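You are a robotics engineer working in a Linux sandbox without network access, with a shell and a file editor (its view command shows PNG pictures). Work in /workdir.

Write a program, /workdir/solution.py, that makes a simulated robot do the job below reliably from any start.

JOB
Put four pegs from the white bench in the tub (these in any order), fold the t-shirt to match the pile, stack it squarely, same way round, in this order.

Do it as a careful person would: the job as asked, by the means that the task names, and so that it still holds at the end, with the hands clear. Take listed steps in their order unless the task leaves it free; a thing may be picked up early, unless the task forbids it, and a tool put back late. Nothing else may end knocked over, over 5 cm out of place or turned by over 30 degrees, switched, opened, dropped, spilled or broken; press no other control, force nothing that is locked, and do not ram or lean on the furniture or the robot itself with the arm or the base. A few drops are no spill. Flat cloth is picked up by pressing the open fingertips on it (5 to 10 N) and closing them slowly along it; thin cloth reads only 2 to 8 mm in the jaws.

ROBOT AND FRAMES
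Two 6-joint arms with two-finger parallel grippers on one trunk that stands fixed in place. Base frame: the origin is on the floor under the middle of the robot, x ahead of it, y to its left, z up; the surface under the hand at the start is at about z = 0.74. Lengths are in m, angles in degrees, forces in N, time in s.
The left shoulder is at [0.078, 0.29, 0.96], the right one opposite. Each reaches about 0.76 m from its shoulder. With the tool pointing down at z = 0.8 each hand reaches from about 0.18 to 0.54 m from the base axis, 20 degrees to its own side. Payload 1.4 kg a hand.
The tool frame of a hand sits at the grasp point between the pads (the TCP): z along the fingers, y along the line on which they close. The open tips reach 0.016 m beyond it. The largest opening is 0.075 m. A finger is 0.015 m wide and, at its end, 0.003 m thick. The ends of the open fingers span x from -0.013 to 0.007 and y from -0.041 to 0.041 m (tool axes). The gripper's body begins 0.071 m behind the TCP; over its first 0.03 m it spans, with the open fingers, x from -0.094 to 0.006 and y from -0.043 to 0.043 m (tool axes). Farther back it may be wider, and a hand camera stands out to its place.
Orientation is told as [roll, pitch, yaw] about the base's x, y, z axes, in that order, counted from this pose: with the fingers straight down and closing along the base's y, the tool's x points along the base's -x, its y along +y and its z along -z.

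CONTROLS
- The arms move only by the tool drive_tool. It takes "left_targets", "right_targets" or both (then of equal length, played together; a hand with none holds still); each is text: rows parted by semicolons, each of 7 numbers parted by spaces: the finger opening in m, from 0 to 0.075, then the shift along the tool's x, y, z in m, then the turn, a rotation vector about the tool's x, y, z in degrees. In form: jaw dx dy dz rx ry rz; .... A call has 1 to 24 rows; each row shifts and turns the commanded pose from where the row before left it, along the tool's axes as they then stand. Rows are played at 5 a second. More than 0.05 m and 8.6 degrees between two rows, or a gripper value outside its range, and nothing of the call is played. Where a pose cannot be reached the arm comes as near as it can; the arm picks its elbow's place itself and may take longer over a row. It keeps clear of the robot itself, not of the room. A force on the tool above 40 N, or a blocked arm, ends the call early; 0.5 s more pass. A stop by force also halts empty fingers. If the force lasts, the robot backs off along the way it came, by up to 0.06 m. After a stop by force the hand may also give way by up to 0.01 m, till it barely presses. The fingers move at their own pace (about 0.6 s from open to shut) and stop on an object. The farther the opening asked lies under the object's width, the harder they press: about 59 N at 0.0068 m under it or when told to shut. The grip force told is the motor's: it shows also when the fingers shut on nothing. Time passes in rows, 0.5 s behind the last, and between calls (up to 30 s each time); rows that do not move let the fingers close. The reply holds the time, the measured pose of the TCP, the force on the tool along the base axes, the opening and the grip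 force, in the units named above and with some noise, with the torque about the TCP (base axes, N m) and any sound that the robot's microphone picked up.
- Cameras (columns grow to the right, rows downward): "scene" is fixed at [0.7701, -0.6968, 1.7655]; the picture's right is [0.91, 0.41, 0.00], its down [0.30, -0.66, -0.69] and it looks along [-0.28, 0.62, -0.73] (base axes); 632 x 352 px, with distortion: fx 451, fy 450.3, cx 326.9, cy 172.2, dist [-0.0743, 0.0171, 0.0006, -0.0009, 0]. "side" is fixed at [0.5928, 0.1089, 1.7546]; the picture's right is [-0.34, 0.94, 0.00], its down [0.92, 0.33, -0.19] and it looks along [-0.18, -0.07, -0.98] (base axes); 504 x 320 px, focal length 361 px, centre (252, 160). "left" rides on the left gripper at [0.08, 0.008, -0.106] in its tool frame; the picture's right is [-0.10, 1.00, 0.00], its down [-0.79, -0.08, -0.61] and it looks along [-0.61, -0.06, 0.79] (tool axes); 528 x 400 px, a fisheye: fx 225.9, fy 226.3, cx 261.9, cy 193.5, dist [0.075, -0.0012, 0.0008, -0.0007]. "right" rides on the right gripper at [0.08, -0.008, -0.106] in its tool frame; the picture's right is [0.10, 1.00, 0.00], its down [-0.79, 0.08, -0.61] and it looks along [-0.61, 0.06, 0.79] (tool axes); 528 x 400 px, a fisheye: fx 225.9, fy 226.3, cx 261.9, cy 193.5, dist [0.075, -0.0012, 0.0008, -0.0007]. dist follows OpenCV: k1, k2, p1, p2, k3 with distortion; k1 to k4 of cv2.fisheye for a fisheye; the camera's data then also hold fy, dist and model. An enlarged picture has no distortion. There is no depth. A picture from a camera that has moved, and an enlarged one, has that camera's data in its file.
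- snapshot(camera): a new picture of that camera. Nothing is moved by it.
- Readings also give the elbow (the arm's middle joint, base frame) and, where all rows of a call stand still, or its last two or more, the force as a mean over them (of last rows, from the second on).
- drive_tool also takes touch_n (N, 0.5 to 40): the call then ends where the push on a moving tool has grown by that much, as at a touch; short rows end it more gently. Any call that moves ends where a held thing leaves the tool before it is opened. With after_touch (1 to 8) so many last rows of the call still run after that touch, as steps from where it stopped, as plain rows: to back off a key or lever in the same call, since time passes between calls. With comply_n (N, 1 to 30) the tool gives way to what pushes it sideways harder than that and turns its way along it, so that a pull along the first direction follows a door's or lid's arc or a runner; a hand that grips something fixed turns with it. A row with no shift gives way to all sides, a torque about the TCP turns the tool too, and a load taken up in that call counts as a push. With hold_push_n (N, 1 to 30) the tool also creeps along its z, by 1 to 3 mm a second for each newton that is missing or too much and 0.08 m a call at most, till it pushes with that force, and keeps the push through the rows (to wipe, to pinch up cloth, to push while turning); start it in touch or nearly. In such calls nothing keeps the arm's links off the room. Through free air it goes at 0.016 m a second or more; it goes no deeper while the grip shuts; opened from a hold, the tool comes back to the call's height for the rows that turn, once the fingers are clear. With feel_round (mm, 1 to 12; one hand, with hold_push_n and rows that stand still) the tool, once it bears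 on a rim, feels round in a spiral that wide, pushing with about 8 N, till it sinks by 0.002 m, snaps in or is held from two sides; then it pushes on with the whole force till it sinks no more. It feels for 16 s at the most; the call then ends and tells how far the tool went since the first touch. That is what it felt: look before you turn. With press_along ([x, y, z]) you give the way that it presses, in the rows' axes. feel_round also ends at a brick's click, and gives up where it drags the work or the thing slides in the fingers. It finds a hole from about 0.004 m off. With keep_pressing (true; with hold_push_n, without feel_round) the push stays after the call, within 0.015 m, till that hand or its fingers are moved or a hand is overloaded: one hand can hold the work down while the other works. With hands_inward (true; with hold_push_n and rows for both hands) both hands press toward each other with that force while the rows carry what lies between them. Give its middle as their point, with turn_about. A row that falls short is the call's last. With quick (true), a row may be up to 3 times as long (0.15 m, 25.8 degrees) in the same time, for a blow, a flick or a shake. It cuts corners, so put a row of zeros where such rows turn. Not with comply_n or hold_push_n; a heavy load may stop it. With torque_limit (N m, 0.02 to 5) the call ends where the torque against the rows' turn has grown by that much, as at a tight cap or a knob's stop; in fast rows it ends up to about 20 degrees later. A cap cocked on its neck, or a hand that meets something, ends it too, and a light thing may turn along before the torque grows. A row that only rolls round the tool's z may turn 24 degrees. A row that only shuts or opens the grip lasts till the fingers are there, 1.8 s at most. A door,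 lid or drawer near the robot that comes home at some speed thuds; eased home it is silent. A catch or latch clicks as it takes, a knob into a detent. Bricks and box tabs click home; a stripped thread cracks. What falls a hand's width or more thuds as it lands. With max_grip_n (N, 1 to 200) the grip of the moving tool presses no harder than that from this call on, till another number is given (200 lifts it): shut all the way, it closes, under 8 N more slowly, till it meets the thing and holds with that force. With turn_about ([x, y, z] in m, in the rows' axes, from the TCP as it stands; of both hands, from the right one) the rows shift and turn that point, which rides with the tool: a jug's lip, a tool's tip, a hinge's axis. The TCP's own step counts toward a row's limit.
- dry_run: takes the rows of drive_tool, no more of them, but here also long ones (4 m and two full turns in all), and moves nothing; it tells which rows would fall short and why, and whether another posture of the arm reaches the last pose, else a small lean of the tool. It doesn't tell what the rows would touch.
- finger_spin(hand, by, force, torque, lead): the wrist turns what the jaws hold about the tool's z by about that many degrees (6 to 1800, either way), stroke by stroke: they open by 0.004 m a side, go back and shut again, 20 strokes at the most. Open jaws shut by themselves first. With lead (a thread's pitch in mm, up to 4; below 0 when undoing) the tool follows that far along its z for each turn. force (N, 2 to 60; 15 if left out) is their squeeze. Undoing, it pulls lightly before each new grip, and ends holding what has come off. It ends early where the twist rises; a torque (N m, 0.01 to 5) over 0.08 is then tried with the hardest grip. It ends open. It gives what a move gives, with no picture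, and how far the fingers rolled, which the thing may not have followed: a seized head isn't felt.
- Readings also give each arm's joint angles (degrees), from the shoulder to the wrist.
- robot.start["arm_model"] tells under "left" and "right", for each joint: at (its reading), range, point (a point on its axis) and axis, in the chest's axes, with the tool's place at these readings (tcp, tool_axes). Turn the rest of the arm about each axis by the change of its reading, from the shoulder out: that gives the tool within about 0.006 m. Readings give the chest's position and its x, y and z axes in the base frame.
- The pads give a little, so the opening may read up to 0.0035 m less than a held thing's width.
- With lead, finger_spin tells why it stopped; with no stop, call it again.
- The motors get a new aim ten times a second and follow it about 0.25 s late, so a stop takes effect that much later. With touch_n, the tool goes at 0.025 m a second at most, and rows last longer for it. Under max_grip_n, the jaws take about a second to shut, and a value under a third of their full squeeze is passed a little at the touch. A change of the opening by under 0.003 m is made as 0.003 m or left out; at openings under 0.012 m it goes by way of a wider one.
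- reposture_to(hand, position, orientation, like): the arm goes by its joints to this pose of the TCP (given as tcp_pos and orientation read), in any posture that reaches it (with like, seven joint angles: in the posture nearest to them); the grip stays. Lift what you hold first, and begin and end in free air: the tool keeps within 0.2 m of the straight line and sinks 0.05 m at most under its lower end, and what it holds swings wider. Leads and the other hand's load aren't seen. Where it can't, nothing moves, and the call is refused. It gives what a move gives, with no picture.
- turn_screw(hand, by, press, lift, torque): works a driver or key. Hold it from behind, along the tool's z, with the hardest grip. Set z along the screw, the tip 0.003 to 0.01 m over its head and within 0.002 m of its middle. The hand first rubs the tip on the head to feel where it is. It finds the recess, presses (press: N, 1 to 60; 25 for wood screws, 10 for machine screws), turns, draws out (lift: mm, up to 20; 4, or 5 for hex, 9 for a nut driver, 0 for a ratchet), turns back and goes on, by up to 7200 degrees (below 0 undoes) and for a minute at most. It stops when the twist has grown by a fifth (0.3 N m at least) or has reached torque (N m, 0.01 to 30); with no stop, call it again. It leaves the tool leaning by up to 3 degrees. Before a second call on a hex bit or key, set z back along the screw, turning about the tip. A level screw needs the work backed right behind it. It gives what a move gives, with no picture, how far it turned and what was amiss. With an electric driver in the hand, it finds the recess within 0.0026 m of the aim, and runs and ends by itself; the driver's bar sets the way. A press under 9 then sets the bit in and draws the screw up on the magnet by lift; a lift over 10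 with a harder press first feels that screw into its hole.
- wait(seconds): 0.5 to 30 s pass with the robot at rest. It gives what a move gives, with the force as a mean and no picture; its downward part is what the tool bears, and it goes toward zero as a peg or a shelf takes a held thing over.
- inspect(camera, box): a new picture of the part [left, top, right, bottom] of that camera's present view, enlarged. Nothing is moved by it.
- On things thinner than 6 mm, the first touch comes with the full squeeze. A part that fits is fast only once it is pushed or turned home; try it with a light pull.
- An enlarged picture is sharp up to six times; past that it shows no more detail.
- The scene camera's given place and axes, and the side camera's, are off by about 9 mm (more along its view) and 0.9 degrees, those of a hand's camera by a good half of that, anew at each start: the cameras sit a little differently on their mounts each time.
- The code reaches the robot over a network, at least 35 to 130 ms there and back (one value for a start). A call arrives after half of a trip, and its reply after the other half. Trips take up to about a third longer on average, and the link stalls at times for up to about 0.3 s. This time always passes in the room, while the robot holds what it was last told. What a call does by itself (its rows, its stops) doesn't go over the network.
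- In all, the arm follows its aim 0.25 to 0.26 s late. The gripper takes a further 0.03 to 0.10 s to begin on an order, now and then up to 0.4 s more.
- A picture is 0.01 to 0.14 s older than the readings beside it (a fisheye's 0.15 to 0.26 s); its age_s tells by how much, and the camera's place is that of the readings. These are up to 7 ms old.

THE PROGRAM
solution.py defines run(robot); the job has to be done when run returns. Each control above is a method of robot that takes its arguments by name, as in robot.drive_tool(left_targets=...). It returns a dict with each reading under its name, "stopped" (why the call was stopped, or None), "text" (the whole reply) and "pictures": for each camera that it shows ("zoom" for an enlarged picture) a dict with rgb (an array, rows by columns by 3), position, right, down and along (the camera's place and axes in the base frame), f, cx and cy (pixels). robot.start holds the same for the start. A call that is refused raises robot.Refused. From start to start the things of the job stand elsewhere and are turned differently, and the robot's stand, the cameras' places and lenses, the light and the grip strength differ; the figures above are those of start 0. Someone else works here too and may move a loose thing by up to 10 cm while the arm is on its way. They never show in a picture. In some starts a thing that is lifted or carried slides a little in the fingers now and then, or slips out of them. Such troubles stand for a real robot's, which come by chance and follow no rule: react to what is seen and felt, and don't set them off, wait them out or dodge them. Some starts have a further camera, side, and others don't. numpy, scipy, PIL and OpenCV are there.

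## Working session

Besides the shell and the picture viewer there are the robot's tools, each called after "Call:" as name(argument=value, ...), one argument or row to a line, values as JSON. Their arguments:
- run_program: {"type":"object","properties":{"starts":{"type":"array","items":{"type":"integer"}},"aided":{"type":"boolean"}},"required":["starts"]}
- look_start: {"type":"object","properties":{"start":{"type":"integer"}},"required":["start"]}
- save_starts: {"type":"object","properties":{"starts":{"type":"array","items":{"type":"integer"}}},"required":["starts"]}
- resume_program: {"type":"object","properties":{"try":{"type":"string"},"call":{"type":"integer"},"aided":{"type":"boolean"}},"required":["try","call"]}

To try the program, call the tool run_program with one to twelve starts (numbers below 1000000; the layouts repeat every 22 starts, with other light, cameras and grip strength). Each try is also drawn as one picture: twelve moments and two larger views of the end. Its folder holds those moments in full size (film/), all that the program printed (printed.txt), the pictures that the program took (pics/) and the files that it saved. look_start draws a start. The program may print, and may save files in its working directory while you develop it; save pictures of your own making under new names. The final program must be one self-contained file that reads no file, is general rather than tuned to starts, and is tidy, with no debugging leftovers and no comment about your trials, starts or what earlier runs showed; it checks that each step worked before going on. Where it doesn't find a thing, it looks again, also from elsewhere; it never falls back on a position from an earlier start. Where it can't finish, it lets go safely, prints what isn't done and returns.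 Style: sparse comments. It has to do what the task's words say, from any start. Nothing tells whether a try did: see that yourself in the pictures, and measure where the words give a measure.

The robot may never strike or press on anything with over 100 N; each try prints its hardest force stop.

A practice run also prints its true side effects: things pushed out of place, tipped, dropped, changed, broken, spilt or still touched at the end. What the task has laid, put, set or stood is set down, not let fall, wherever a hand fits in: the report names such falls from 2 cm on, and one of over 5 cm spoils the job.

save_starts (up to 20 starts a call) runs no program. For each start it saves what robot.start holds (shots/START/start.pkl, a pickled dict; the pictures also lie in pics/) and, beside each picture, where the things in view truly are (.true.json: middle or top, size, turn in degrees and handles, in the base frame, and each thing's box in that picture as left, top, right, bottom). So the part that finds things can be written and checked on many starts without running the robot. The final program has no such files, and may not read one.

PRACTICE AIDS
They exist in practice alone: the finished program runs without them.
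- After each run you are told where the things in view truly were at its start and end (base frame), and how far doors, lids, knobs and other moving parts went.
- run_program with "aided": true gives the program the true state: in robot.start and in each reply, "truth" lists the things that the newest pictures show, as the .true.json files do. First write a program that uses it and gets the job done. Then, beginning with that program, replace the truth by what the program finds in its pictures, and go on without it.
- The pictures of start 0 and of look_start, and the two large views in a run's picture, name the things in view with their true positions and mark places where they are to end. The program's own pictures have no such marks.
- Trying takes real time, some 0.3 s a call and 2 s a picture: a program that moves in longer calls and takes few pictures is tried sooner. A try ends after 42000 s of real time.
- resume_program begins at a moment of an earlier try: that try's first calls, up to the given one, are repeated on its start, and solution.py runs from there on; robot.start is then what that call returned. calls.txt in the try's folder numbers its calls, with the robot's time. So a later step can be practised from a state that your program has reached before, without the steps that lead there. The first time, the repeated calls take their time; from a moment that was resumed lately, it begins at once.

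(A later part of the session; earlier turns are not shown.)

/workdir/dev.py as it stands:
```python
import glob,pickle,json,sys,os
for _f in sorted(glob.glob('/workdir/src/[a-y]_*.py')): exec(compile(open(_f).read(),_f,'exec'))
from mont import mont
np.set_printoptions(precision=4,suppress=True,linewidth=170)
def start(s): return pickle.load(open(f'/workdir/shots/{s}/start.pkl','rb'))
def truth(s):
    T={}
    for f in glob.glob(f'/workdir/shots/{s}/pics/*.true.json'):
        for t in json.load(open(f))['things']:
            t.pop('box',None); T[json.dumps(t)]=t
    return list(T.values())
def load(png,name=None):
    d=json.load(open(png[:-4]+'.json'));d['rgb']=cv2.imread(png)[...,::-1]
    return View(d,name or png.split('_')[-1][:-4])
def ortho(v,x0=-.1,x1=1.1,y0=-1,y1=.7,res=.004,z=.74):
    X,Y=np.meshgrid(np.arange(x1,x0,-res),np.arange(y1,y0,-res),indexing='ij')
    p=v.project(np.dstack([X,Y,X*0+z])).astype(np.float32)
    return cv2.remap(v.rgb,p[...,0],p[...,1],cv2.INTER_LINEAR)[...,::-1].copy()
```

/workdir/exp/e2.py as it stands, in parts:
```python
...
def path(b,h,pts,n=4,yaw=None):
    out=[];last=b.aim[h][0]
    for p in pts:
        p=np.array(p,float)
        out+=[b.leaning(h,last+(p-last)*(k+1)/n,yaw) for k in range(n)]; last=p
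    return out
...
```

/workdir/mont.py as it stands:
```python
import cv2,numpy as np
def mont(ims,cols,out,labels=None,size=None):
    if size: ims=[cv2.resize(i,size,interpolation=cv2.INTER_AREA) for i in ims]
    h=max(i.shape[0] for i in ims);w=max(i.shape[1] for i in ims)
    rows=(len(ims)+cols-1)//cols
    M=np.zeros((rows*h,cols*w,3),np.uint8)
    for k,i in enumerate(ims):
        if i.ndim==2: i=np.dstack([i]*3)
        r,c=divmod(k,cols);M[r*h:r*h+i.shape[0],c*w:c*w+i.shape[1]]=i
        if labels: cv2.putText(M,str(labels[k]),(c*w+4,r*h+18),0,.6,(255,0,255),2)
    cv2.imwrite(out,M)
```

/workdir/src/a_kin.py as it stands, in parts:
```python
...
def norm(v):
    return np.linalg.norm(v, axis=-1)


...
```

View /workdir/v/a.png

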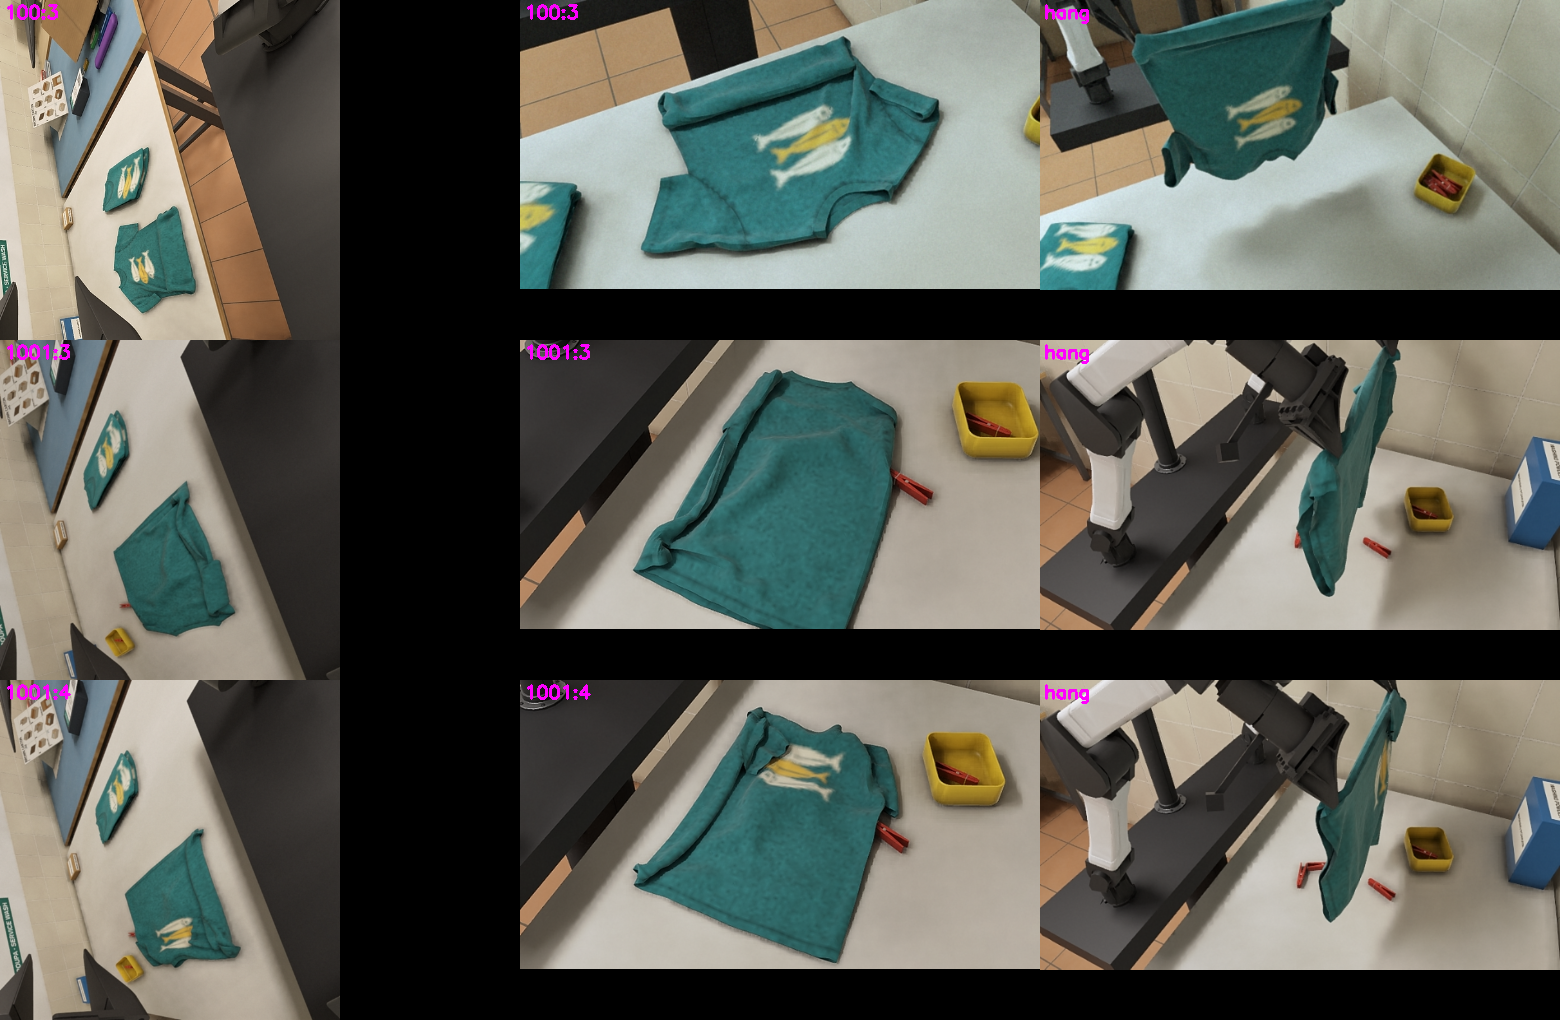

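```bash
mkdir -p /workdir/sim && cd /workdir/sim && cat > jit.py <<'E'
"""Tiny Python-subset -> x86-64 compiler. All variables are static; floats are 4-wide vectors."""
import ast, ctypes, mmap, struct
import numpy as np
IR=[0,1,2,6,7,8,9,10,11]
class Mod:
    def __init__(s,size=1<<26):
        raw=np.zeros(size+64,np.uint8);k=-raw.ctypes.data%64;s.mem=raw[k:k+size];s.top=0;s.arr={};s.var={};s.const={};s.K={}
    def alloc(s,n):
        o=s.top;s.top=(o+n+15)&~15;assert s.top<len(s.mem);return o
    def array(s,name,shape,dt,vec=False):
        shape=(shape,) if isinstance(shape,int) else tuple(shape);full=shape+((4,) if vec else())
        n=int(np.prod(full))*np.dtype(dt).itemsize;s.top=(s.top+63)&~63;o=s.alloc(n)
        s.arr[name]=(o,'v' if vec else {'float32':'f','int32':'i','uint8':'b'}[np.dtype(dt).name],shape)
        return s.mem[o:o+n].view(dt).reshape(full)
    def slot(s,name,t=None):
        if name not in s.var:
            assert t,'undefined '+name;s.var[name]=(s.alloc(16),t)
        assert t in(None,s.var[name][1]),'type of '+name;return s.var[name]
    def set(s,**kw):
        for k,v in kw.items():
            t='i' if isinstance(v,(int,np.integer)) else 'v';o,_=s.slot(k,t)
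            if t=='i': s.mem[o:o+8].view(np.int64)[0]=v
            else: s.mem[o:o+16].view(np.float32)[:]=v if np.ndim(v)==0 else (list(v)+[0,0])[:4]
    def get(s,k):
        o,t=s.var[k];return int(s.mem[o:o+8].view(np.int64)[0]) if t=='i' else s.mem[o:o+16].view(np.float32).copy()
    def op(s,pre,code,reg,rm,w=0,imm=b''):
        rex=w*8+(reg>>3)*4
        if isinstance(rm,int): rex+=rm>>3;tail=bytes([0xC0|(reg&7)<<3|rm&7])
        elif rm[1] is None: tail=bytes([0x83|(reg&7)<<3])+struct.pack('<i',rm[0])
        else: rex+=(rm[1]>>3)*2;tail=bytes([0x84|(reg&7)<<3,{1:0,2:1,4:2,8:3}[rm[2]]<<6|(rm[1]&7)<<3|3])+struct.pack('<i',rm[0])
        s.c+=bytes.fromhex(pre)+(bytes([0x40+rex]) if rex else b'')+bytes.fromhex(code)+tail+imm
    def label(s): s.lab.append(None);return len(s.lab)-1
    def here(s,l): s.lab[l]=len(s.c)
    def jump(s,code,l): s.c+=bytes.fromhex(code)+b'\0'*4;s.fix.append((len(s.c),l))
    def fconst(s,v):
        if v not in s.const:
            o=s.const[v]=s.alloc(16)
            if v=='abs': s.mem[o:o+16].view(np.uint32)[:]=0x7fffffff
            else: s.mem[o:o+16].view(np.float32)[:]=v
        return (s.const[v],None)
    def lit(s,e):
        if isinstance(e,ast.Constant): return e.value
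        if isinstance(e,ast.Name) and e.id in s.K: return s.K[e.id]
        if isinstance(e,ast.UnaryOp) and isinstance(e.op,ast.USub) and s.lit(e.operand) is not None: return -s.lit(e.operand)
    def addr(s,e,i,x):
        o,k,shape=s.arr[e.value.id];ix=e.slice;r=IR[i];size={'v':16,'f':4,'i':4,'b':1}[k]
        if isinstance(ix,ast.Tuple):
            assert s.ex(ix.elts[0],i,x)=='i';s.op('','69',r,r,1,struct.pack('<i',shape[1]));c=s.lit(ix.elts[1])
            if c is not None: o+=c*size
            else: assert s.ex(ix.elts[1],i+1,x)=='i';s.op('','03',r,IR[i+1],1)
        else: assert s.ex(ix,i,x)=='i'
        if k=='v': s.op('','03',r,r,1);size=8
        return (o,r,size),k
    def second(s,e,i,x,t):
        c=s.lit(e)
        if t=='v' and c is not None: return s.fconst(c if isinstance(c,tuple) else float(c))
        if c is None and isinstance(e,ast.Name): s.slot(e.id);return (s.slot(e.id,t)[0],None)
        if t=='v': assert s.ex(e,i,x+1)=='v',ast.unparse(e);return x+1
        assert s.ex(e,i+1,x)=='i',ast.unparse(e);return IR[i+1]
    def ex(s,e,i=0,x=0):
        r=IR[i];c=s.lit(e)
        if isinstance(c,int): s.op('','C7',0,r,1,struct.pack('<i',c));return 'i'
        if c is not None: s.op('','0F28',x,s.fconst(c));return 'v'
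        if isinstance(e,ast.Name):
            o,t=s.slot(e.id);s.op('','8B',r,(o,None),1) if t=='i' else s.op('','0F28',x,(o,None));return t
        if isinstance(e,ast.Subscript):
            m,k=s.addr(e,i,x)
            if k=='i': s.op('','63',r,m,1);return 'i'
            if k=='b': s.op('','0FB6',r,m,1);return 'i'
            if k=='v': s.op('','0F28',x,m)
            else: s.op('F3','0F10',x,m);s.op('','0FC6',x,x,0,b'\0')
            return 'v'
        if isinstance(e,ast.Attribute):
            s.ex(e.value,i,x);s.op('','0FC6',x,x,0,bytes([0x55*'xyzw'.index(e.attr)]));return 'v'
        if isinstance(e,ast.UnaryOp):
            t=s.ex(e.operand,i,x);s.op('','F7',3,r,1) if t=='i' else s.op('','0F59',x,s.fconst(-1.0));return t
        if isinstance(e,ast.BinOp):
            t=s.ex(e.left,i,x);n=type(e.op).__name__
            if n in('LShift','RShift'): s.op('','C1',4 if n=='LShift' else 7,r,1,bytes([s.lit(e.right)]));return 'i'
            m=s.second(e.right,i,x,t)
            if t=='i': s.op('',{'Add':'03','Sub':'2B','Mult':'0FAF','BitAnd':'23','BitOr':'0B'}[n],r,m,1)
            else: s.op('',{'Add':'0F58','Sub':'0F5C','Mult':'0F59','Div':'0F5E'}[n],x,m)
            return t
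        f=e.func.id;t=s.ex(e.args[0],i,x)
        if f=='sqrt': s.op('','0F51',x,x)
        elif f=='abs': s.op('','0F54',x,s.fconst('abs'))
        elif f=='float': s.op('','0F57',x,x);s.op('F3','0F2A',x,r,1);s.op('','0FC6',x,x,0,b'\0')
        elif f=='int': s.op('66','0F3A08',x,x,0,b'\x09');s.op('F3','0F2C',r,x,1);return 'i'
        else:
            m=s.second(e.args[1],i,x,t)
            if t=='i': s.op('','3B',r,m,1);s.op('',{'min':'0F4F','max':'0F4C'}[f],r,m,1);return 'i'
            if f in('min','max'): s.op('','0F5D' if f=='min' else '0F5F',x,m)
            elif f=='dot':
                s.op('','0F59',x,m)
                for im in(b'\xb1',b'\x4e'): s.op('66','0F70',x+1,x,0,im);s.op('','0F58',x,x+1)
            elif f=='anyless': s.op('','0FC2',x,m,0,b'\1');s.op('','0F50',r,x);return 'i'
            elif f=='cross':
                s.op('66','0F70',x+2,m,0,b'\xc9');s.op('66','0F70',x+3,x,0,b'\xc9');s.op('','0F59',x,x+2);s.op('','0F59',x+3,m)
                s.op('','0F5C',x,x+3);s.op('','0FC6',x,x,0,b'\xc9')
            else: raise NameError(f)
        return 'v'
    def cond(s,e,l,want):
        if isinstance(e,ast.UnaryOp) and isinstance(e.op,ast.Not): return s.cond(e.operand,l,not want)
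        if isinstance(e,ast.BoolOp):
            if isinstance(e.op,ast.Or)==want:
                for v in e.values: s.cond(v,l,want)
            else:
                k=s.label()
                for v in e.values[:-1]: s.cond(v,k,not want)
                s.cond(e.values[-1],l,want);s.here(k)
            return
        if not isinstance(e,ast.Compare):
            assert s.ex(e)=='i';s.op('','85',0,0,1);return s.jump('0F85' if want else '0F84',l)
        assert len(e.ops)==1;t=s.ex(e.left);m=s.second(e.comparators[0],0,0,t);n=type(e.ops[0]).__name__
        s.op('','3B',0,m,1) if t=='i' else s.op('','0F2E',0,m)
        cc=dict(zip(('Eq','NotEq','Lt','GtE','LtE','Gt'),(4,5,12,13,14,15) if t=='i' else(4,5,2,3,6,7)))[n]
        s.jump('0F%02X'%(0x80+(cc if want else cc^1)),l)
    def st(s,body,loop=None):
        for n in body:
            if isinstance(n,ast.AugAssign): n=ast.Assign([n.target],ast.BinOp(n.target,n.op,n.value))
            if isinstance(n,ast.Assign):
                t=s.ex(n.value);g=n.targets[0]
                if isinstance(g,ast.Name):
                    m=(s.slot(g.id,t)[0],None);s.op('','89',0,m,1) if t=='i' else s.op('','0F29',0,m)
                else:
                    m,k=s.addr(g,1,1);assert (t=='i')==(k in'ib'),ast.unparse(g);s.op('F3' if k=='f' else '',{'i':'89','b':'88','v':'0F29','f':'0F11'}[k],0,m)
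            elif isinstance(n,ast.If):
                a,b=s.label(),s.label();s.cond(n.test,a,False);s.st(n.body,loop)
                if n.orelse: s.jump('E9',b)
                s.here(a);s.st(n.orelse,loop);s.here(b)
            elif isinstance(n,ast.While):
                a,b=s.label(),s.label();s.here(a);s.cond(n.test,b,False);s.st(n.body,(a,b));s.jump('E9',a);s.here(b)
            elif isinstance(n,ast.For):
                A=[ast.unparse(a) for a in n.iter.args];A=['0']*(2-len(A))+A;v=n.target.id;a,b,c=s.label(),s.label(),s.label()
                s.st(ast.parse(f'{v}={A[0]};_e{a}={A[1]}').body);s.here(a);s.cond(ast.parse(f'{v}<_e{a}').body[0].value,b,False)
                s.st(n.body,(c,b));s.here(c);s.op('','FF',0,(s.slot(v)[0],None),1);s.jump('E9',a);s.here(b)
            elif isinstance(n,ast.Continue): s.jump('E9',loop[0])
            elif isinstance(n,ast.Break): s.jump('E9',loop[1])
            elif isinstance(n,ast.Return): s.c+=b'\xc3'
            elif isinstance(n,ast.Expr): s.jump('E8',s.fn[n.value.func.id])
            else: raise SyntaxError(ast.dump(n))
    def compile(s,src,**K):
        s.K=K;s.c=bytearray();s.lab=[];s.fix=[];T=ast.parse(src).body;s.fn={f.name:s.label() for f in T};entry={}
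        for f in T:
            s.here(s.fn[f.name]);s.st(f.body);s.c+=b'\xc3';entry[f.name]=len(s.c)
            s.c+=b'\x53\x48\xbb'+struct.pack('<Q',s.mem.ctypes.data);s.jump('E8',s.fn[f.name]);s.c+=b'\x5b\xc3'
        for p,l in s.fix: s.c[p-4:p]=struct.pack('<i',s.lab[l]-p)
        s.buf=mmap.mmap(-1,len(s.c),prot=7);s.buf.write(bytes(s.c));a=ctypes.addressof(ctypes.c_char.from_buffer(s.buf))
        for k,o in entry.items(): setattr(s,k,ctypes.CFUNCTYPE(None)(a+o))
E
cat > cloth.py <<'E'
import numpy as np, cv2
from scipy.spatial import Delaunay
from scipy.sparse.csgraph import dijkstra
from scipy.sparse import coo_matrix
from jit import Mod
SRC='''
def vt():
    p=P[i0];a=P[i1];ab=P[i2]-a;ac=P[i3]-a;ap=p-a
    d1=dot(ab,ap);d2=dot(ac,ap);bb=dot(ab,ab);bc=dot(ab,ac);cc=dot(ac,ac)
    den=1.0/max(bb*cc-bc*bc,1e-14);s=(cc*d1-bc*d2)*den;t=(bb*d2-bc*d1)*den
    if s<0.0 or t<0.0 or s+t>1.0:
        s1=min(max(d1/bb,0.0),1.0);t2=min(max(d2/cc,0.0),1.0);ee_=bb+cc-bc-bc;g=d2-d1-bc+bb;t3=min(max(g/ee_,0.0),1.0)
        f1=s1*(s1*bb-d1-d1);f2=t2*(t2*cc-d2-d2);f3=bb-d1-d1+t3*(t3*ee_-g-g)
        if f1<=f2 and f1<=f3: s=s1;t=0.0
        elif f2<=f3: s=0.0;t=t2
        else: s=1.0-t3;t=t3
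    d=ap-ab*s-ac*t;w0=1.0;w1=s+t-1.0;w2=-s;w3=-t;inner=1
def ee():
    a=P[i0];ab=P[i1]-a;p=P[i2];ac=P[i3]-p;ap=a-p
    bb=dot(ab,ab);cc=dot(ac,ac);bc=dot(ab,ac);d1=dot(ab,ap);d2=dot(ac,ap)
    s=min(max((bc*d2-d1*cc)/max(bb*cc-bc*bc,1e-13),0.0),1.0);t=min(max((bc*s+d2)/cc,0.0),1.0);s=min(max((bc*t-d1)/bb,0.0),1.0)
    d=ap+ab*s-ac*t;w0=1.0-s;w1=s;w2=t-1.0;w3=-t;inner=0
    if min(min(s,t),1.0-max(s,t))>0.04: inner=1
def add():
    if dot(d,d)<REACH2 and nc<MAXC:
        C[nc,0]=i0;C[nc,1]=i1;C[nc,2]=i2;C[nc,3]=i3;NEXT[nc]=0;nc+=1
def broad():
    nc=0
    for i in range(N):
        k=0;q=P[i];B0[i]=q
        for j in range(N):
            r=P[j]-q
            if not anyless(NEARV,abs(r)):
                if dot(r,r)<NEAR2 and k<400: NB[i,k]=j;k+=1
        NN[i]=k
    for i in range(NT):
        LO[i]=min(P[T[i,0]],min(P[T[i,1]],P[T[i,2]]))-REACH;HI[i]=max(P[T[i,0]],max(P[T[i,1]],P[T[i,2]]))+REACH
    for i0 in range(N):
        q=P[i0]
        for k in range(NN[i0]):
            j=NB[i0,k]
            for m in range(TS[j],TS[j+1]):
                if anyless(q,LO[m])|anyless(HI[m],q): continue
                i1=T[m,0];i2=T[m,1];i3=T[m,2]
                if i0!=i1 and i0!=i2 and i0!=i3: vt();add()
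    nvt=nc
    for i in range(NE):
        LO[i]=min(P[E[i,0]],P[E[i,1]]);HI[i]=max(P[E[i,0]],P[E[i,1]])+REACH
    for i in range(NE):
        i0=E[i,0];i1=E[i,1];lo=LO[i];hi=HI[i]
        for k in range(NN[i0]):
            j=NB[i0,k]
            if j<=i0 or j==i1: continue
            for m in range(ES[j],ES[j+1]):
                if anyless(hi,LO[m])|anyless(HI[m],lo): continue
                i2=j;i3=E[m,1]
                if i3!=i1: ee();add()
def narrow():
    na=0
    for c in range(nc):
        if NEXT[c]>tick: continue
        i0=C[c,0];i1=C[c,1];i2=C[c,2];i3=C[c,3]
        if c<nvt: vt()
        else: ee()
        l=sqrt(dot(d,d))+1e-9;r=V[i0]*w0+V[i1]*w1+V[i2]*w2+V[i3]*w3;sp=sqrt(dot(r,r))*h
        if l>TH+0.0007+sp*2.0:
            NEXT[c]=tick+int((l-TH)/(sp+0.00025));continue
        if inner==0:
            NEXT[c]=tick+min(int(0.002/(sp+0.0002)),8);continue
        w=w0*w0*W[i0]+w1*w1*W[i1]+w2*w2*W[i2]+w3*w3*W[i3]
        if w<0.25: continue
        A[na]=c;AN[na]=d/l;AW[na]=w0*EX+w1*EY+w2*EZ+w3*EW;AI[na]=1.0/w;AT[na]=min(l+0.0002,TH);na+=1
def contacts():
    for k in range(na):
        c=A[k];i0=C[c,0];i1=C[c,1];i2=C[c,2];i3=C[c,3];w=AW[k];w0=w.x;w1=w.y;w2=w.z;w3=w.w;n=AN[k]
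        d=X[i0]*w0+X[i1]*w1+X[i2]*w2+X[i3]*w3;pen=AT[k]-dot(d,n)
        if pen<=0.0: continue
        r=d-(P[i0]*w0+P[i1]*w1+P[i2]*w2+P[i3]*w3);r=r-n*dot(r,n)
        q=(n*pen-r*min(mu*pen/sqrt(dot(r,r)+1e-20),1.0))*AI[k]
        X[i0]+=q*w0*W[i0];X[i1]+=q*w1*W[i1];X[i2]+=q*w2*W[i2];X[i3]+=q*w3*W[i3]
def push():
    r=x-P[i];r=r-n*dot(r,n);x=x+n*pen-r*min(fr*pen/sqrt(dot(r,r)+1e-20),1.0)
def world():
    for i in range(N):
        if W[i]==0.0: continue
        x=X[i]
        for j in range(ncap):
            a=CAP[j,0];r=x-a
            if anyless(CAPV,abs(r)): continue
            ab=CAP[j,1];s=min(max(dot(r,ab)/dot(ab,ab),0.0),1.0);r=r-ab*s;l=sqrt(dot(r,r))+1e-9;pen=CAP[j,2].x+CAP[j,2].y*s-l
            if pen>0.0: x=x+r*(min(pen,0.0006)/l)
        for j in range(nbox):
            r=x-BOX[j,0];hi=BOX[j,3]
            if r.z>hi.z: continue
            q=dot(r,BOX[j,1])*EX+dot(r,BOX[j,2])*EY+r*EZ;g=hi-abs(q)
            if anyless(g,ZERO): continue
            fr=BOX[j,4]
            if g.z<=min(g.x,g.y): pen=g.z;n=EZ*(q.z/abs(q.z))
            elif g.x<g.y: pen=g.x;n=BOX[j,1]*(q.x/abs(q.x));fr=0.1
            else: pen=g.y;n=BOX[j,2]*(q.y/abs(q.y));fr=0.1
            push();TOUCH[j]+=1
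        X[i]=x
def edges():
    for k in range(NE):
        i0=EO[k,0];i1=EO[k,1];d=X[i1]-X[i0];l=sqrt(dot(d,d))+1e-9;g=l-EL[k];w0=W[i0];w1=W[i1]
        d=d*(max(g,g*soft)/(l*(w0+w1+alpha)));X[i0]+=d*w0;X[i1]-=d*w1
def step():
    for it in range(nstep):
        far=0.0
        for i in range(N):
            x=X[i];P[i]=x;r=x-B0[i];far=max(far,dot(r,r))
            if W[i]==0.0: X[i]=x+(G[i]-x)/float(nstep-it)
            else:
                v=V[i];n=NRM[i];s=dot(v,n);v=(v-n*(s*abs(s)*drag*h)-EZ*9.81*h)*(1.0-damp*h);X[i]=x+v*h*min(2.0/sqrt(dot(v,v)+1e-9),1.0)
        if (tick&1)==0:
            if tick>=fresh+60 or (far>MOVE2 and tick>=fresh+10): broad();fresh=tick
            narrow()
        for k in range(NH):
            i0=H[k,0];i1=H[k,1];i2=H[k,2];i3=H[k,3];w=HK[k];w0=w.x;w1=w.y;w2=w.z;w3=w.w;x=X[i0]
            q=((X[i1]-x)*w1+(X[i2]-x)*w2+(X[i3]-x)*w3)*bend+(V[i0]*w0+V[i1]*w1+V[i2]*w2+V[i3]*w3)*visc
            X[i0]-=q*w0*W[i0];X[i1]-=q*w1*W[i1];X[i2]-=q*w2*W[i2];X[i3]-=q*w3*W[i3]
        edges();edges();world();contacts();world();contacts();world()
        for i in range(N): V[i]=(X[i]-P[i])/h
        tick+=1
def raster():
    for m in range(nrt):
        i0=RT[m,0];i1=RT[m,1];i2=RT[m,2];a=RP[i0];ab=RP[i1]-a;ac=RP[i2]-a;lo=min(a,min(RP[i1],RP[i2]));hi=max(a,max(RP[i1],RP[i2]))
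        den=ab.x*ac.y-ab.y*ac.x
        if lo.x<-5000.0 or abs(den)<1e-6: continue
        for j in range(max(int(lo.y)+1,0),min(int(hi.y)+1,rh)):
            for i in range(max(int(lo.x)+1,0),min(int(hi.x)+1,rw)):
                d1=float(i)-a.x;d2=float(j)-a.y;s=(d1*ac.y-d2*ac.x)/den;t=(d2*ab.x-d1*ab.y)/den
                if min(min(s,t),1.0-s-t)<-0.0001: continue
                l=a.z+ab.z*s+ac.z*t;k=j*rw+i
                if l<ZB[k]: ZB[k]=l;ID[k]=m;AB[k]=RA[i0]*(1.0-s-t)+RA[i1]*s+RA[i2]*t
'''
def mesh(sp=.025):
    half=[(0,.46,0),(.177,.46,1),(.175,.197,1),(.211,.208,0),(.269,.116,1),(.151,.041,1),(.055,0,0),(.03,.016,0),(0,.02,0)]
    B=[]
    for k,(a,b) in enumerate(zip(half,half[1:])):
        n=max(1,round(np.hypot(a[0]-b[0],a[1]-b[1])/sp))
        for i in range(n): B.append((a[0]+(b[0]-a[0])*i/n,a[1]+(b[1]-a[1])*i/n,a[2] or(i==0 and k>0 and half[k-1][2])))
    B=np.array(B+[half[-1]]+[(-u,d,s) for u,d,s in B[:0:-1]],float);poly=B[:,:2].astype(np.float32)
    I=[((i+j%2/2)*sp,.46-j*sp*.866) for j in range(30) for i in range(-15,15)];I=[p for p in I if cv2.pointPolygonTest(poly,p,True)>.48*sp]
    U=np.vstack([B[:,:2],I]);T=Delaunay(U).simplices;cr=lambda a,b:a[...,0]*b[...,1]-a[...,1]*b[...,0]
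    T=np.array([t for t in T if cv2.pointPolygonTest(poly,tuple(U[t].mean(0)),True)>.0012])
    seam=np.r_[B[:,2]>0,np.zeros(len(I),bool)];twin=np.arange(len(U));twin[~seam]=len(U)+np.arange((~seam).sum())
    face=np.r_[np.where(seam,0,1),-np.ones((~seam).sum())];TB=twin[T][:,::-1];TB=TB[(TB>=len(U)).any(1)]
    return np.vstack([U,U[~seam]]),np.vstack([T,TB]),face,np.r_[np.ones(len(T),bool),np.zeros(len(TB),bool)]
class Cloth:
    def __init__(s,c=.02,mu=.5):
        s.U,T,s.face,front=mesh();U=s.U;N=s.N=len(U)
        T=np.array([np.roll(t,-t.argmin()) for t in T]);o=np.argsort(T[:,0],kind='stable');T=s.T=T[o];s.front=front[o]
        ed={}
        for t,f in zip(T,s.front):
            for k in range(3): ed.setdefault(tuple(sorted((t[k],t[k-1]))),[]).append((t[k-2],f))
        E=s.E=np.array(sorted(ed));H=[];K=[]
        area=lambda a,b,c:abs(np.linalg.det([U[b]-U[a],U[c]-U[a]]))/2
        cot=lambda a,b,c:(U[b]-U[a])@(U[c]-U[a])/(2*area(a,b,c))
        for(a,b),o in ed.items():
            for f in(0,1):
                w=[v for v,g in o if g==f]
                if len(w)==2:
                    p,q=w;k=np.array([cot(b,a,p)+cot(b,a,q),cot(a,b,p)+cot(a,b,q),-cot(a,b,p)-cot(b,a,p),-cot(a,b,q)-cot(b,a,q)])
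                    H.append((a,b,p,q));K.append(k/np.sqrt(area(a,b,p)+area(a,b,q)))
        m=s.m=Mod();f,i=np.float32,np.int32;MC=200000;A=m.array
        for k in('X','P','V','G','B0','NRM'): setattr(s,k,A(k,N,f,1))
        s.W=A('W',N,f);s.W[:]=1;A('T',T.shape,i)[:]=T;A('E',E.shape,i)[:]=E;A('NB',(N,400),i);A('NN',N,i)
        rng=np.random.default_rng(0);EO=E[rng.permutation(len(E))];A('EO',E.shape,i)[:]=EO;A('EL',len(E),f)[:]=np.linalg.norm(U[EO[:,0]]-U[EO[:,1]],axis=1)
        A('TS',N+1,i)[:]=np.searchsorted(T[:,0],np.arange(N+1));A('ES',N+1,i)[:]=np.searchsorted(E[:,0],np.arange(N+1))
        o=rng.permutation(len(H));A('H',(len(H),4),i)[:]=np.array(H)[o];A('HK',len(H),f,1)[:]=np.array(K)[o];A('LO',len(E),f,1);A('HI',len(E),f,1)
        A('C',(MC,4),i);A('NEXT',MC,i);A('A',MC,i);A('AN',MC,f,1);A('AW',MC,f,1);A('AI',MC,f);A('AT',MC,f)
        s.CAP=A('CAP',(16,3),f,1);s.BOX=A('BOX',(8,5),f,1);s.TOUCH=A('TOUCH',8,i)
        s.RT=A('RT',(20000,3),i);s.RP=A('RP',20000,f,1);s.RA=A('RA',20000,f,1);s.ZB=A('ZB',700000,f);s.ID=A('ID',700000,i);s.AB=A('AB',700000,f,1)
        s.h=h=.001;av=sum(area(*t) for t in T)/N
        m.set(i0=0,i1=0,i2=0,i3=0,nc=0,tick=0,fresh=-99,nstep=1,ncap=0,nbox=0,h=h,mu=mu,soft=.12,alpha=.2,drag=1.5,damp=1.5,x=0.,fr=0.,nrt=0,rh=0,rw=0,bend=c**3*9.81/av*h*h,visc=2e-9)
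        R=.009
        m.compile(SRC,N=N,NT=len(T),NE=len(E),NH=len(H),MAXC=MC,TH=.0025,REACH=R,REACH2=R*R,MOVE2=.004**2,NEARV=.056,NEAR2=.056**2,CAPV=.13,ZERO=0.,
                  EX=(1.,0.,0.,0.),EY=(0.,1.,0.,0.),EZ=(0.,0.,1.,0.),EW=(0.,0.,0.,1.))
        D=np.linalg.norm(U[:,None]-U,axis=2);s.geo=dijkstra(np.where((D<.06)&(s.face[:,None]*s.face>=0),D,0))
    def boxes(s,L):
        for k,(c,yaw,half,mu) in enumerate(L):
            a=np.radians(yaw);s.BOX[k,:4,:3]=[c,[np.cos(a),np.sin(a),0],[-np.sin(a),np.cos(a),0],np.array(half)+.0012];s.BOX[k,4]=mu
        s.m.set(nbox=len(L))
    def place(s,X): s.X[:,:3]=X;s.V[:]=0;s.W[:]=1;s.m.set(fresh=-99,tick=0)
    def flat(s,xy,yaw,up=1,z=.746):
        a=np.radians(yaw);ax=np.array([np.cos(a),np.sin(a)]);side=np.array([ax[1],-ax[0]])*up
        s.place(np.c_[np.array(xy)+s.U[:,:1]*side+(.23-s.U[:,1:])*ax,z+.002*s.face*up])
    def normals(s):
        X=s.X[:,:3];n=np.cross(X[s.T[:,1]]-X[s.T[:,0]],X[s.T[:,2]]-X[s.T[:,0]])*np.where(s.front,1,-1)[:,None]
        N=np.stack([np.bincount(s.T.ravel(),np.repeat(n[:,k],3),s.N) for k in range(3)],1);return N/(np.linalg.norm(N,axis=1,keepdims=True)+1e-12)
    def run(s,n):
        s.NRM[:,:3]=s.normals();s.m.set(nstep=n);s.m.step()
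    def draw(s,pix,depth,attr,T,w,h):
        n=len(pix);s.RP[:n,:2]=pix;s.RP[:n,2]=depth;s.RA[:n]=attr;s.RT[:len(T)]=T;s.ZB[:w*h]=99;s.ID[:w*h]=-1;s.m.set(nrt=len(T),rw=int(w),rh=int(h));s.m.raster()
        return s.ZB[:w*h].reshape(h,w),s.ID[:w*h].reshape(h,w),s.AB[:w*h].reshape(h,w,4)
    def picture(s,res=.003,box=(.15,.85,-.75,.4),tilt=0):
        X=s.X[:,:3].astype(float);a=np.radians(tilt);xm=(box[0]+box[1])/2;x=xm+(X[:,0]-xm)*np.cos(a)+(X[:,2]-.74-.2*np.sin(a))*np.sin(a);dep=2-X[:,2]*np.cos(a)+X[:,0]*np.sin(a)
        Z,I,A=s.draw(np.c_[(box[3]-X[:,1])/res,(box[1]-x)/res],dep,np.c_[s.U,.45+.55*abs(s.normals()@[-.3,.35,.89]),X[:,2]],s.T,int((box[3]-box[2])/res),int((box[1]-box[0])/res))
        return np.where((I>=0)[...,None],s.colour(Z,I,A,.008/res),215).astype(np.uint8)[...,::-1].copy()
    def colour(s,Z,I,A,blur):
        tex=cv2.remap(TEX,(A[...,0]+.3)*1000,A[...,1]*1000+np.where(s.front[np.minimum(I,len(s.T)-1)],0,500).astype(np.float32),cv2.INTER_LINEAR)
        m=(I>=0).astype(np.float32);B=cv2.GaussianBlur(Z*m,(0,0),blur)/(cv2.GaussianBlur(m,(0,0),blur)+1e-6)
        return tex*(A[...,2]*np.clip(1-(Z-B)*70,.45,1))[...,None]
TEX=np.zeros((1000,600,3),np.uint8);TEX[:]=(48,120,118)
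def fish(im,cx,cy,k=1.):
    for dx,dy,col in((8,-38,(215,215,200)),(-8,0,(205,170,60)),(6,37,(215,215,200))):
        x,y=cx+dx*k,cy+dy*k;cv2.ellipse(im,(int(x-11*k),int(y)),(int(57*k),int(17*k)),0,0,360,col,-1)
        cv2.fillPoly(im,[(np.array([[38,0],[68,-17],[60,0],[68,17]])*k+[x,y]).astype(np.int32)],col)
fish(TEX,300,152);cv2.ellipse(TEX,(300,0),(62,55),0,0,180,(30,85,85),3)
E
cat > t1.py <<'E'
import time,sys;sys.path.insert(0,'/workdir')
from cloth import *
from mont import mont
c=Cloth();print(c.N,len(c.T));c.boxes([([.9,0,.64],0,[.62,1,.1],.5)]);c.flat((.52,0),0)
ims=[]
def go(held,off,n):
    for k in range(n):
        c.G[held,:3]=c.X[held,:3]+np.array(off)/n;c.run(25)
t=time.time();go([], [0,0,0],20);print(time.time()-t,c.m.get('nc'),c.m.get('na'),abs(c.V).max());ims.append(c.picture())
held=np.where((c.U[:,1]>.43)&(abs(c.U[:,0])>.15))[0];c.W[held]=0
go(held,[.1,0,.08],20);go(held,[.11,0,-.07],20);c.W[:]=1;go([],[0,0,0],40);print('loop',c.X[:,2].max());ims.append(c.picture());c.W[held]=0
t=time.time();go(held,[0,0,.5],80);go(held,[0,0,0],40);print(time.time()-t);ims.append(c.picture(tilt=70))
c.W[held[c.U[held,0]>0]]=1;go(held,[0,0,0],40);ims.append(c.picture(tilt=70));go(held,[0,0,-.4],60);c.W[:]=1;t=time.time();go([],[0,0,0],40);ims.append(c.picture());print(time.time()-t,c.m.get('nc'),c.m.get('na'),abs(c.V).max(),c.X[:,2].max())
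held=held[c.U[held,0]<0];c.W[held]=0;go(held,[0,0,.55],80);ims.append(c.picture(tilt=70))
mont(ims,3,'/workdir/v/a.png')
E
python3 t1.py
```

```text
660 1272
0.15635466575622559 13026 3599 5.960464e-05
loop 0.7780381
0.9455151557922363
0.5276944637298584 11649 864 0.059545036 0.8230535
```

View /workdir/v/a.png

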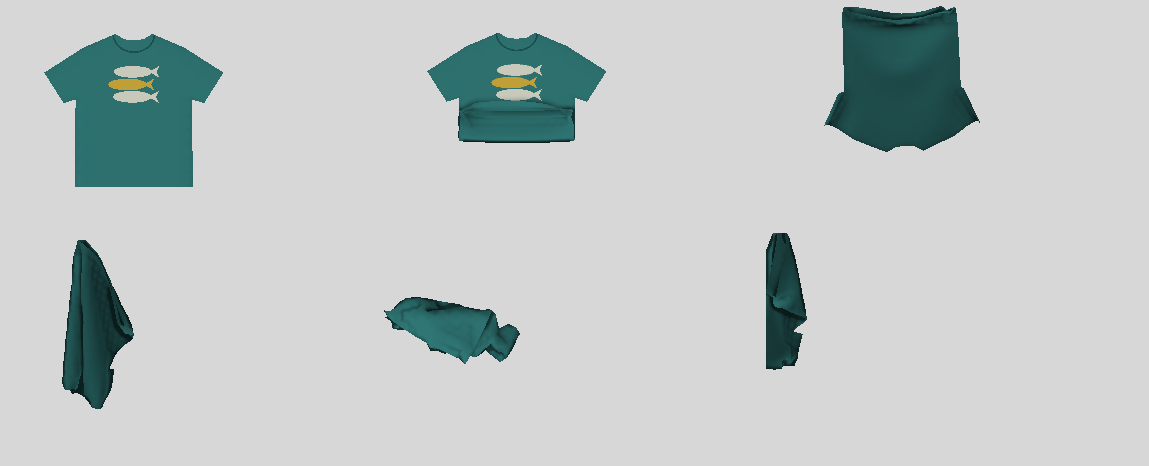

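```bash
cd /workdir && cat fake.py faketest.py | cut -c1-260; python3 - <<'E'
exec(open('/workdir/dev.py').read())
for f in sorted(glob.glob('runs/008_start100/pics/08[2-5]*.json')): print(open(f).read(),cv2.imread(f[:-4]+'png').shape)
print(open('runs/008_start100/pics/081_side.json').read())
for s in (0,1,2,3,100,257):
    S=start(s);print({k:(v['rgb'].shape[:2],round(v['f']),np.round(v['position'],2).tolist()) for k,v in S['pictures'].items() if k[0]=='s'},S['pictures']['left']['rgb'].shape)
print(S.keys())
E
cat runs/00[5-8]*/log.txt | grep '  >' | sed 's/^\[[^]]*\]//' | sed 's/[0-9.]\+/N/g' | sort | uniq -c | sort -rn | cut -c1-200 | head -20
```

```text
# kinematic stand-in for the robot: checks row limits/reach, counts time
import numpy as np,pickle
from scipy.spatial.transform import Rotation
class Fake:
    class Refused(Exception): pass
    def __init__(s,G,sid):
        s.G=G;s.start=pickle.load(open(f'/workdir/shots/{sid}/start.pkl','rb'))
        import json,glob
        T={}
        for f in glob.glob(f'/workdir/shots/{sid}/pics/*.true.json'):
            for t in json.load(open(f))['things']: t.pop('box',None); T[json.dumps(t)]=t
        s.start['truth']=list(T.values());s.now=dict(s.start);s.t=0
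        s.arm={h:G['Arm'](h,s.start['arm_model'][h],np.array(s.start['chest position'])) for h in G['HANDS']}
        s.p={h:[np.array(s.now[h+'_tcp_pos']),Rotation.from_euler('xyz',s.now[h+'_orientation'],degrees=True).as_matrix()@G['DOWNWARD'],.075] for h in s.arm}
    def drive_tool(s,quick=False,**k):
        G=s.G;R={h:np.array([[float(x) for x in r.split()] for r in k[h+'_targets'].split(';')]) for h in s.arm if h+'_targets' in k}
        n=len(next(iter(R.values())));assert n<=24;s.t+=n*.2+.6
        for i in range(n):
            for h,r in R.items():
                r=r[i];m=3 if quick else 1
                assert np.linalg.norm(r[1:4])<=.05*m and np.linalg.norm(r[4:])<=8.6*m,(h,i,r)
                p=s.p[h];p[0]=p[0]+p[1]@r[1:4];p[1]=p[1]@G['turn'](r[4:]);p[2]=r[0]
                q,room=s.arm[h].solve(*p[:2])
                if room<0: print('UNREACH',h,i,n,p[0],q.round(0))
            B=[s.arm[h].balls(s.arm[h].solve(*s.p[h][:2])[0],s.p[h][2]) for h in s.arm]
            d=(np.linalg.norm(B[0][:,None,:3]-B[1][None,:,:3],axis=2)-B[0][:,None,3]-B[1][None,:,3]).min()
            if d<0: print('COLLIDE',i,n,round(d,3))
            for b in B:
                e=np.linalg.norm(np.maximum(np.abs(b[:,:3]-[0,0,.88])-[.125,.39,.025],0),axis=1)-b[:,3]
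                if e[3:].min()<0: print('PLATFORM',i,n,e.argmin(),round(e.min(),3))
        s.now=dict(s.now,time_s=s.t,text='',stopped=None)
        for h,p in s.p.items():
            s.now[h+'_tcp_pos']=p[0].tolist();s.now[h+'_orientation']=Rotation.from_matrix(p[1]@G['DOWNWARD']).as_euler('xyz',degrees=True).tolist();s.now[h+'_gripper_width']=max(p[2],.004)
            s.now[h+'_contact_force']=[0,-G['SIGN'][h]*200*max(0,s.p['left'][0][1]-s.p['right'][0][1]-.42),0]
        return s.now
    def snapshot(s,camera): s.t+=.1;return dict(text='',pictures={camera:s.start['pictures'][camera]})
    def inspect(s,camera,box): s.t+=.1;return dict(text='',pictures={'zoom':s.start['pictures'][camera]})
import sys,os,time,io,contextlib;sys.path.insert(0,'/workdir');os.chdir('/workdir/tmp')
from fake import Fake
for s in map(int,sys.argv[1:]):
    G={};exec(compile(open('../solution.py').read(),'/workdir/solution.py','exec'),G)
    if os.path.exists('log.txt'): os.remove('log.txt')
    t=time.time();f=Fake(G,s);o=io.StringIO()
    with contextlib.redirect_stdout(o):
        try: G['run'](f)
        except Exception as e: print('EXC',repr(e))
    print('==',s,sorted(set(o.getvalue().split('\n')))[1:6],round(f.t),round(time.time()-t,1),flush=True);os.system('grep -E "Error|Failure:" log.txt | head -2')
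{"position": [0.0291, 0.1556, 1.4029], "right": [-0.2699, 0.1782, -0.9463], "down": [0.1672, 0.9764, 0.1362], "along": [0.9483, -0.1215, -0.2933], "f": 214.3, "cx": 68.3, "cy": 459.3, "age_s": 0.187} (528, 528, 3)
{"position": [0.0274, -0.1585, 1.4096], "right": [0.265, 0.1832, 0.9467], "down": [0.1717, -0.975, 0.1406], "along": [0.9488, 0.1252, -0.2899], "f": 219.0, "cx": 469.5, "cy": 469.5, "age_s": 0.229} (528, 528, 3)
{"position": [1.0318, -0.1516, 1.4772], "right": [0.4625, 0.8866, 0.0], "down": [0.621, -0.3239, -0.7138], "along": [-0.6329, 0.3301, -0.7004], "f": 704.2, "cx": 411.8, "cy": 62.3, "age_s": 0.108} (351, 632, 3)
{"position": [0.4782, -0.1963, 1.6838], "right": [0.9957, 0.0928, 0.0], "down": [0.0859, -0.9216, -0.3786], "along": [-0.0351, 0.3769, -0.9256], "f": 492.3, "cx": 244.7, "cy": 60.1, "age_s": 0.078} (320, 504, 3)
{"position": [0.4782, -0.1963, 1.6838], "right": [0.9957, 0.0928, 0.0], "down": [0.0859, -0.9216, -0.3786], "along": [-0.0351, 0.3769, -0.9256], "f": 303.1, "cx": 252.0, "cy": 160.0, "age_s": 0.084}
{'scene': ((352, 632), 451, [0.77, -0.7, 1.77]), 'side': ((320, 504), 361, [0.59, 0.11, 1.75])} (400, 528, 3)
{'scene': ((352, 632), 444, [0.89, -0.33, 1.44]), 'side': ((320, 504), 431, [0.46, 0.22, 2.12])} (400, 528, 3)
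{'scene': ((352, 632), 451, [0.65, -0.49, 1.51]), 'side': ((320, 504), 322, [0.64, 0.12, 1.74])} (400, 528, 3)
{'scene': ((352, 632), 451, [-0.27, 0.63, 1.62]), 'side': ((320, 504), 314, [0.71, -0.02, 1.77])} (400, 528, 3)
{'scene': ((352, 632), 451, [1.03, -0.15, 1.48]), 'side': ((320, 504), 303, [0.48, -0.2, 1.68])} (400, 528, 3)
{'scene': ((352, 632), 424, [0.6, -0.43, 1.62]), 'side': ((320, 504), 440, [0.65, 0.31, 1.74])} (400, 528, 3)
dict_keys(['stopped', 'text', 'time_s', 'left_tcp_pos', 'left_orientation', 'left_contact_force', 'left_wrist_torque', 'left_gripper_width', 'left_grasp_force', 'left_joint angles', 'left_elbow', 'right_tcp_pos', 'right_orientation', 'right_contact_force', 'right_wrist_torque', 'right_gripper_width', 'right_grasp_force', 'right_joint angles', 'right_elbow', 'chest position', 'chest axes', 'pictures', 'arm_model'])
     52    > stops so far: N, the hardest at N N
     38    > stops so far: N
      8    > left hand out of reach, approached as far as the arm can: row N (row N: the arm would meet the other arm; short by N m and N degrees)
      4    > the right forearm leant on something, up to N N
      3    > the left forearm leant on something, up to N N
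      2    > stopped in row N (right hand): the arm was blocked (forearm on the other arm); the commanded pose is now the measured one
      2    > stopped in row N (left hand): the held thing left the tool; the commanded pose is now the measured one
      2    > stopped in row N (left hand): the force on the tool passed its limit at N N (the readings are from after the stop); the commanded pose is now the me
      2    > right hand out of reach, approached as far as the arm can: row N (row N: the arm would meet the other arm; short by N m and N degrees)
      2    > left hand out of reach, approached as far as the arm can: row N (row N: joint N at its end (N is at the shoulder); short by N m and N degrees)
      1    > stopped in row N (right hand): the arm was blocked; the commanded pose is now the measured one
      1    > right hand out of reach, approached as far as the arm can: row N (row N: the arm can't take that pose from this posture; short by N m and N degr
```

```bash
cd /workdir && ls sim && grep -n -B3 -E "leant on|forearm on|would meet|passed its limit" runs/008*/log.txt | grep -v "stops so far" | cut -c1-230 | grep -E "leant|forearm|meet|limit|plan" | head -30
```

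```text
cloth.py
jit.py
t1.py
runs/008_start1001/log.txt:5:[9 16s 48]   > stopped in row 13 (left hand): the force on the tool passed its limit at 63 N (the readings are from after the stop); the commanded pose is now the me
runs/008_start1001/log.txt:6:[9 16s 48] STOP ['stopped in row 13 (left hand): the force on the tool passed its limit at 63 N (the readings are from after the stop); the commanded pose is now the measured one']
runs/008_start1001/log.txt-28-[36 50s 1046] plan 74 [(array([ 0.291, -0.105,  0.758]), -12, 0, 45), (array([ 0.629, -0.207,  0.76 ]), 33, 25, 0)]
runs/008_start1001/log.txt:29:[37 54s 1052]   > right hand out of reach, approached as far as the arm can: row 7 (row 7: the arm would meet the other arm; short by 0.029 m and 4.0 degrees)
runs/008_start1001/log.txt:31:[37 54s 1052] STOP ['right hand out of reach, approached as far as the arm can: row 7 (row 7: the arm would meet the other arm; short by 0.029 m and 4.0 degrees)']
runs/008_start1001/log.txt-40-[51 67s 1709] plan -96 [(array([0.629, 0.055, 0.76 ]), -32, 35, -60), (array([0.321, 0.081, 0.758]), -32, 0, 0)]
runs/008_start1001/log.txt:41:[52 71s 1748]   > the left forearm leant on something, up to 14 N
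runs/008_start1001/log.txt:43:[52 71s 1748]   > stopped in row 8 (right hand): the arm was blocked (forearm on the other arm); the commanded pose is now the measured one
runs/008_start1001/log.txt:44:[52 71s 1748] STOP ['stopped in row 8 (right hand): the arm was blocked (forearm on the other arm); the commanded pose is now the measured one']
runs/008_start12/log.txt:34:[64 89s 2697]   > left hand out of reach, approached as far as the arm can: row 9 (row 9: the arm would meet the other arm; short by 0.009 m and 2.0 degrees)
runs/008_start12/log.txt:35:[64 89s 2697]   > the right forearm leant on something, up to 6 N
runs/008_start12/log.txt:36:[64 89s 2697] STOP ['left hand out of reach, approached as far as the arm can: row 9 (row 9: the arm would meet the other arm; short by 0.009 m and 2.0 degrees)']
runs/008_start17/log.txt-16-[38 50s 1033] no plan [[0.361, -0.14], [0.407, -0.221]]
runs/008_start17/log.txt-18-[38 50s 1033] plan 106 [(array([ 0.309, -0.168,  0.759]), 58, -10, -60), (array([ 0.596, -0.096,  0.76 ]), 57, 30, 15)]
runs/008_start17/log.txt:19:[39 54s 1039]   > right hand out of reach, approached as far as the arm can: row 7 (row 7: the arm would meet the other arm; short by 0.007 m and 2.0 degrees)
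runs/008_start17/log.txt:20:[39 54s 1039]   > the right forearm leant on something, up to 26 N
runs/008_start17/log.txt:22:[39 54s 1039]   > stopped in row 8 (right hand): the arm was blocked (forearm on the other arm); the commanded pose is now the measured one
runs/008_start17/log.txt:23:[39 54s 1039] STOP ['right hand out of reach, approached as far as the arm can: row 7 (row 7: the arm would meet the other arm; short by 0.007 m and 2.0 degrees)', 'stopped in row 8 (right hand): the ar
runs/008_start17/log.txt-40-[57 74s 2044] no plan [[0.402, 0.16], [0.386, 0.118]]
runs/008_start17/log.txt-42-[57 74s 2044] plan -98 [(array([0.614, 0.121, 0.76 ]), -49, 30, 0), (array([0.313, 0.157, 0.759]), -58, -5, 75)]
runs/008_start17/log.txt:43:[58 77s 2049]   > left hand out of reach, approached as far as the arm can: row 7 (row 7: the arm would meet the other arm; short by 0.017 m and 4.0 degrees)
runs/008_start17/log.txt:45:[58 77s 2049] STOP ['left hand out of reach, approached as far as the arm can: row 7 (row 7: the arm would meet the other arm; short by 0.017 m and 4.0 degrees)']
runs/008_start19/log.txt-17-[38 49s 925] plan -7 [(array([ 0.372, -0.05 ,  0.758]), -14, 0, 0), (array([ 0.353, -0.209,  0.758]), -14, 0, -30)]
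runs/008_start19/log.txt:18:[39 59s 1275]   > the right forearm leant on something, up to 9 N
runs/008_start19/log.txt:23:[44 65s 1702]   > left hand out of reach, approached as far as the arm can: row 11 (row 11: the arm would meet the other arm; short by 0.01 m and 0.0 degrees)
runs/008_start19/log.txt:24:[44 65s 1702] STOP ['left hand out of reach, approached as far as the arm can: row 11 (row 11: the arm would meet the other arm; short by 0.01 m and 0.0 degrees)']
runs/008_start19/log.txt-26-[53 67s 1768] no plan [[0.5489, 0.0555], [0.48975, 0.11075]]
runs/008_start19/log.txt-28-[53 67s 1768] plan -15 [(array([0.314, 0.059, 0.758]), 44, 0, -30), (array([ 0.279, -0.076,  0.758]), -3, 0, 0)]
runs/008_start19/log.txt:29:[54 77s 2122]   > the right forearm leant on something, up to 6 N
runs/008_start2/log.txt:25:[47 79s 2305]   > the left forearm leant on something, up to 4 N
```

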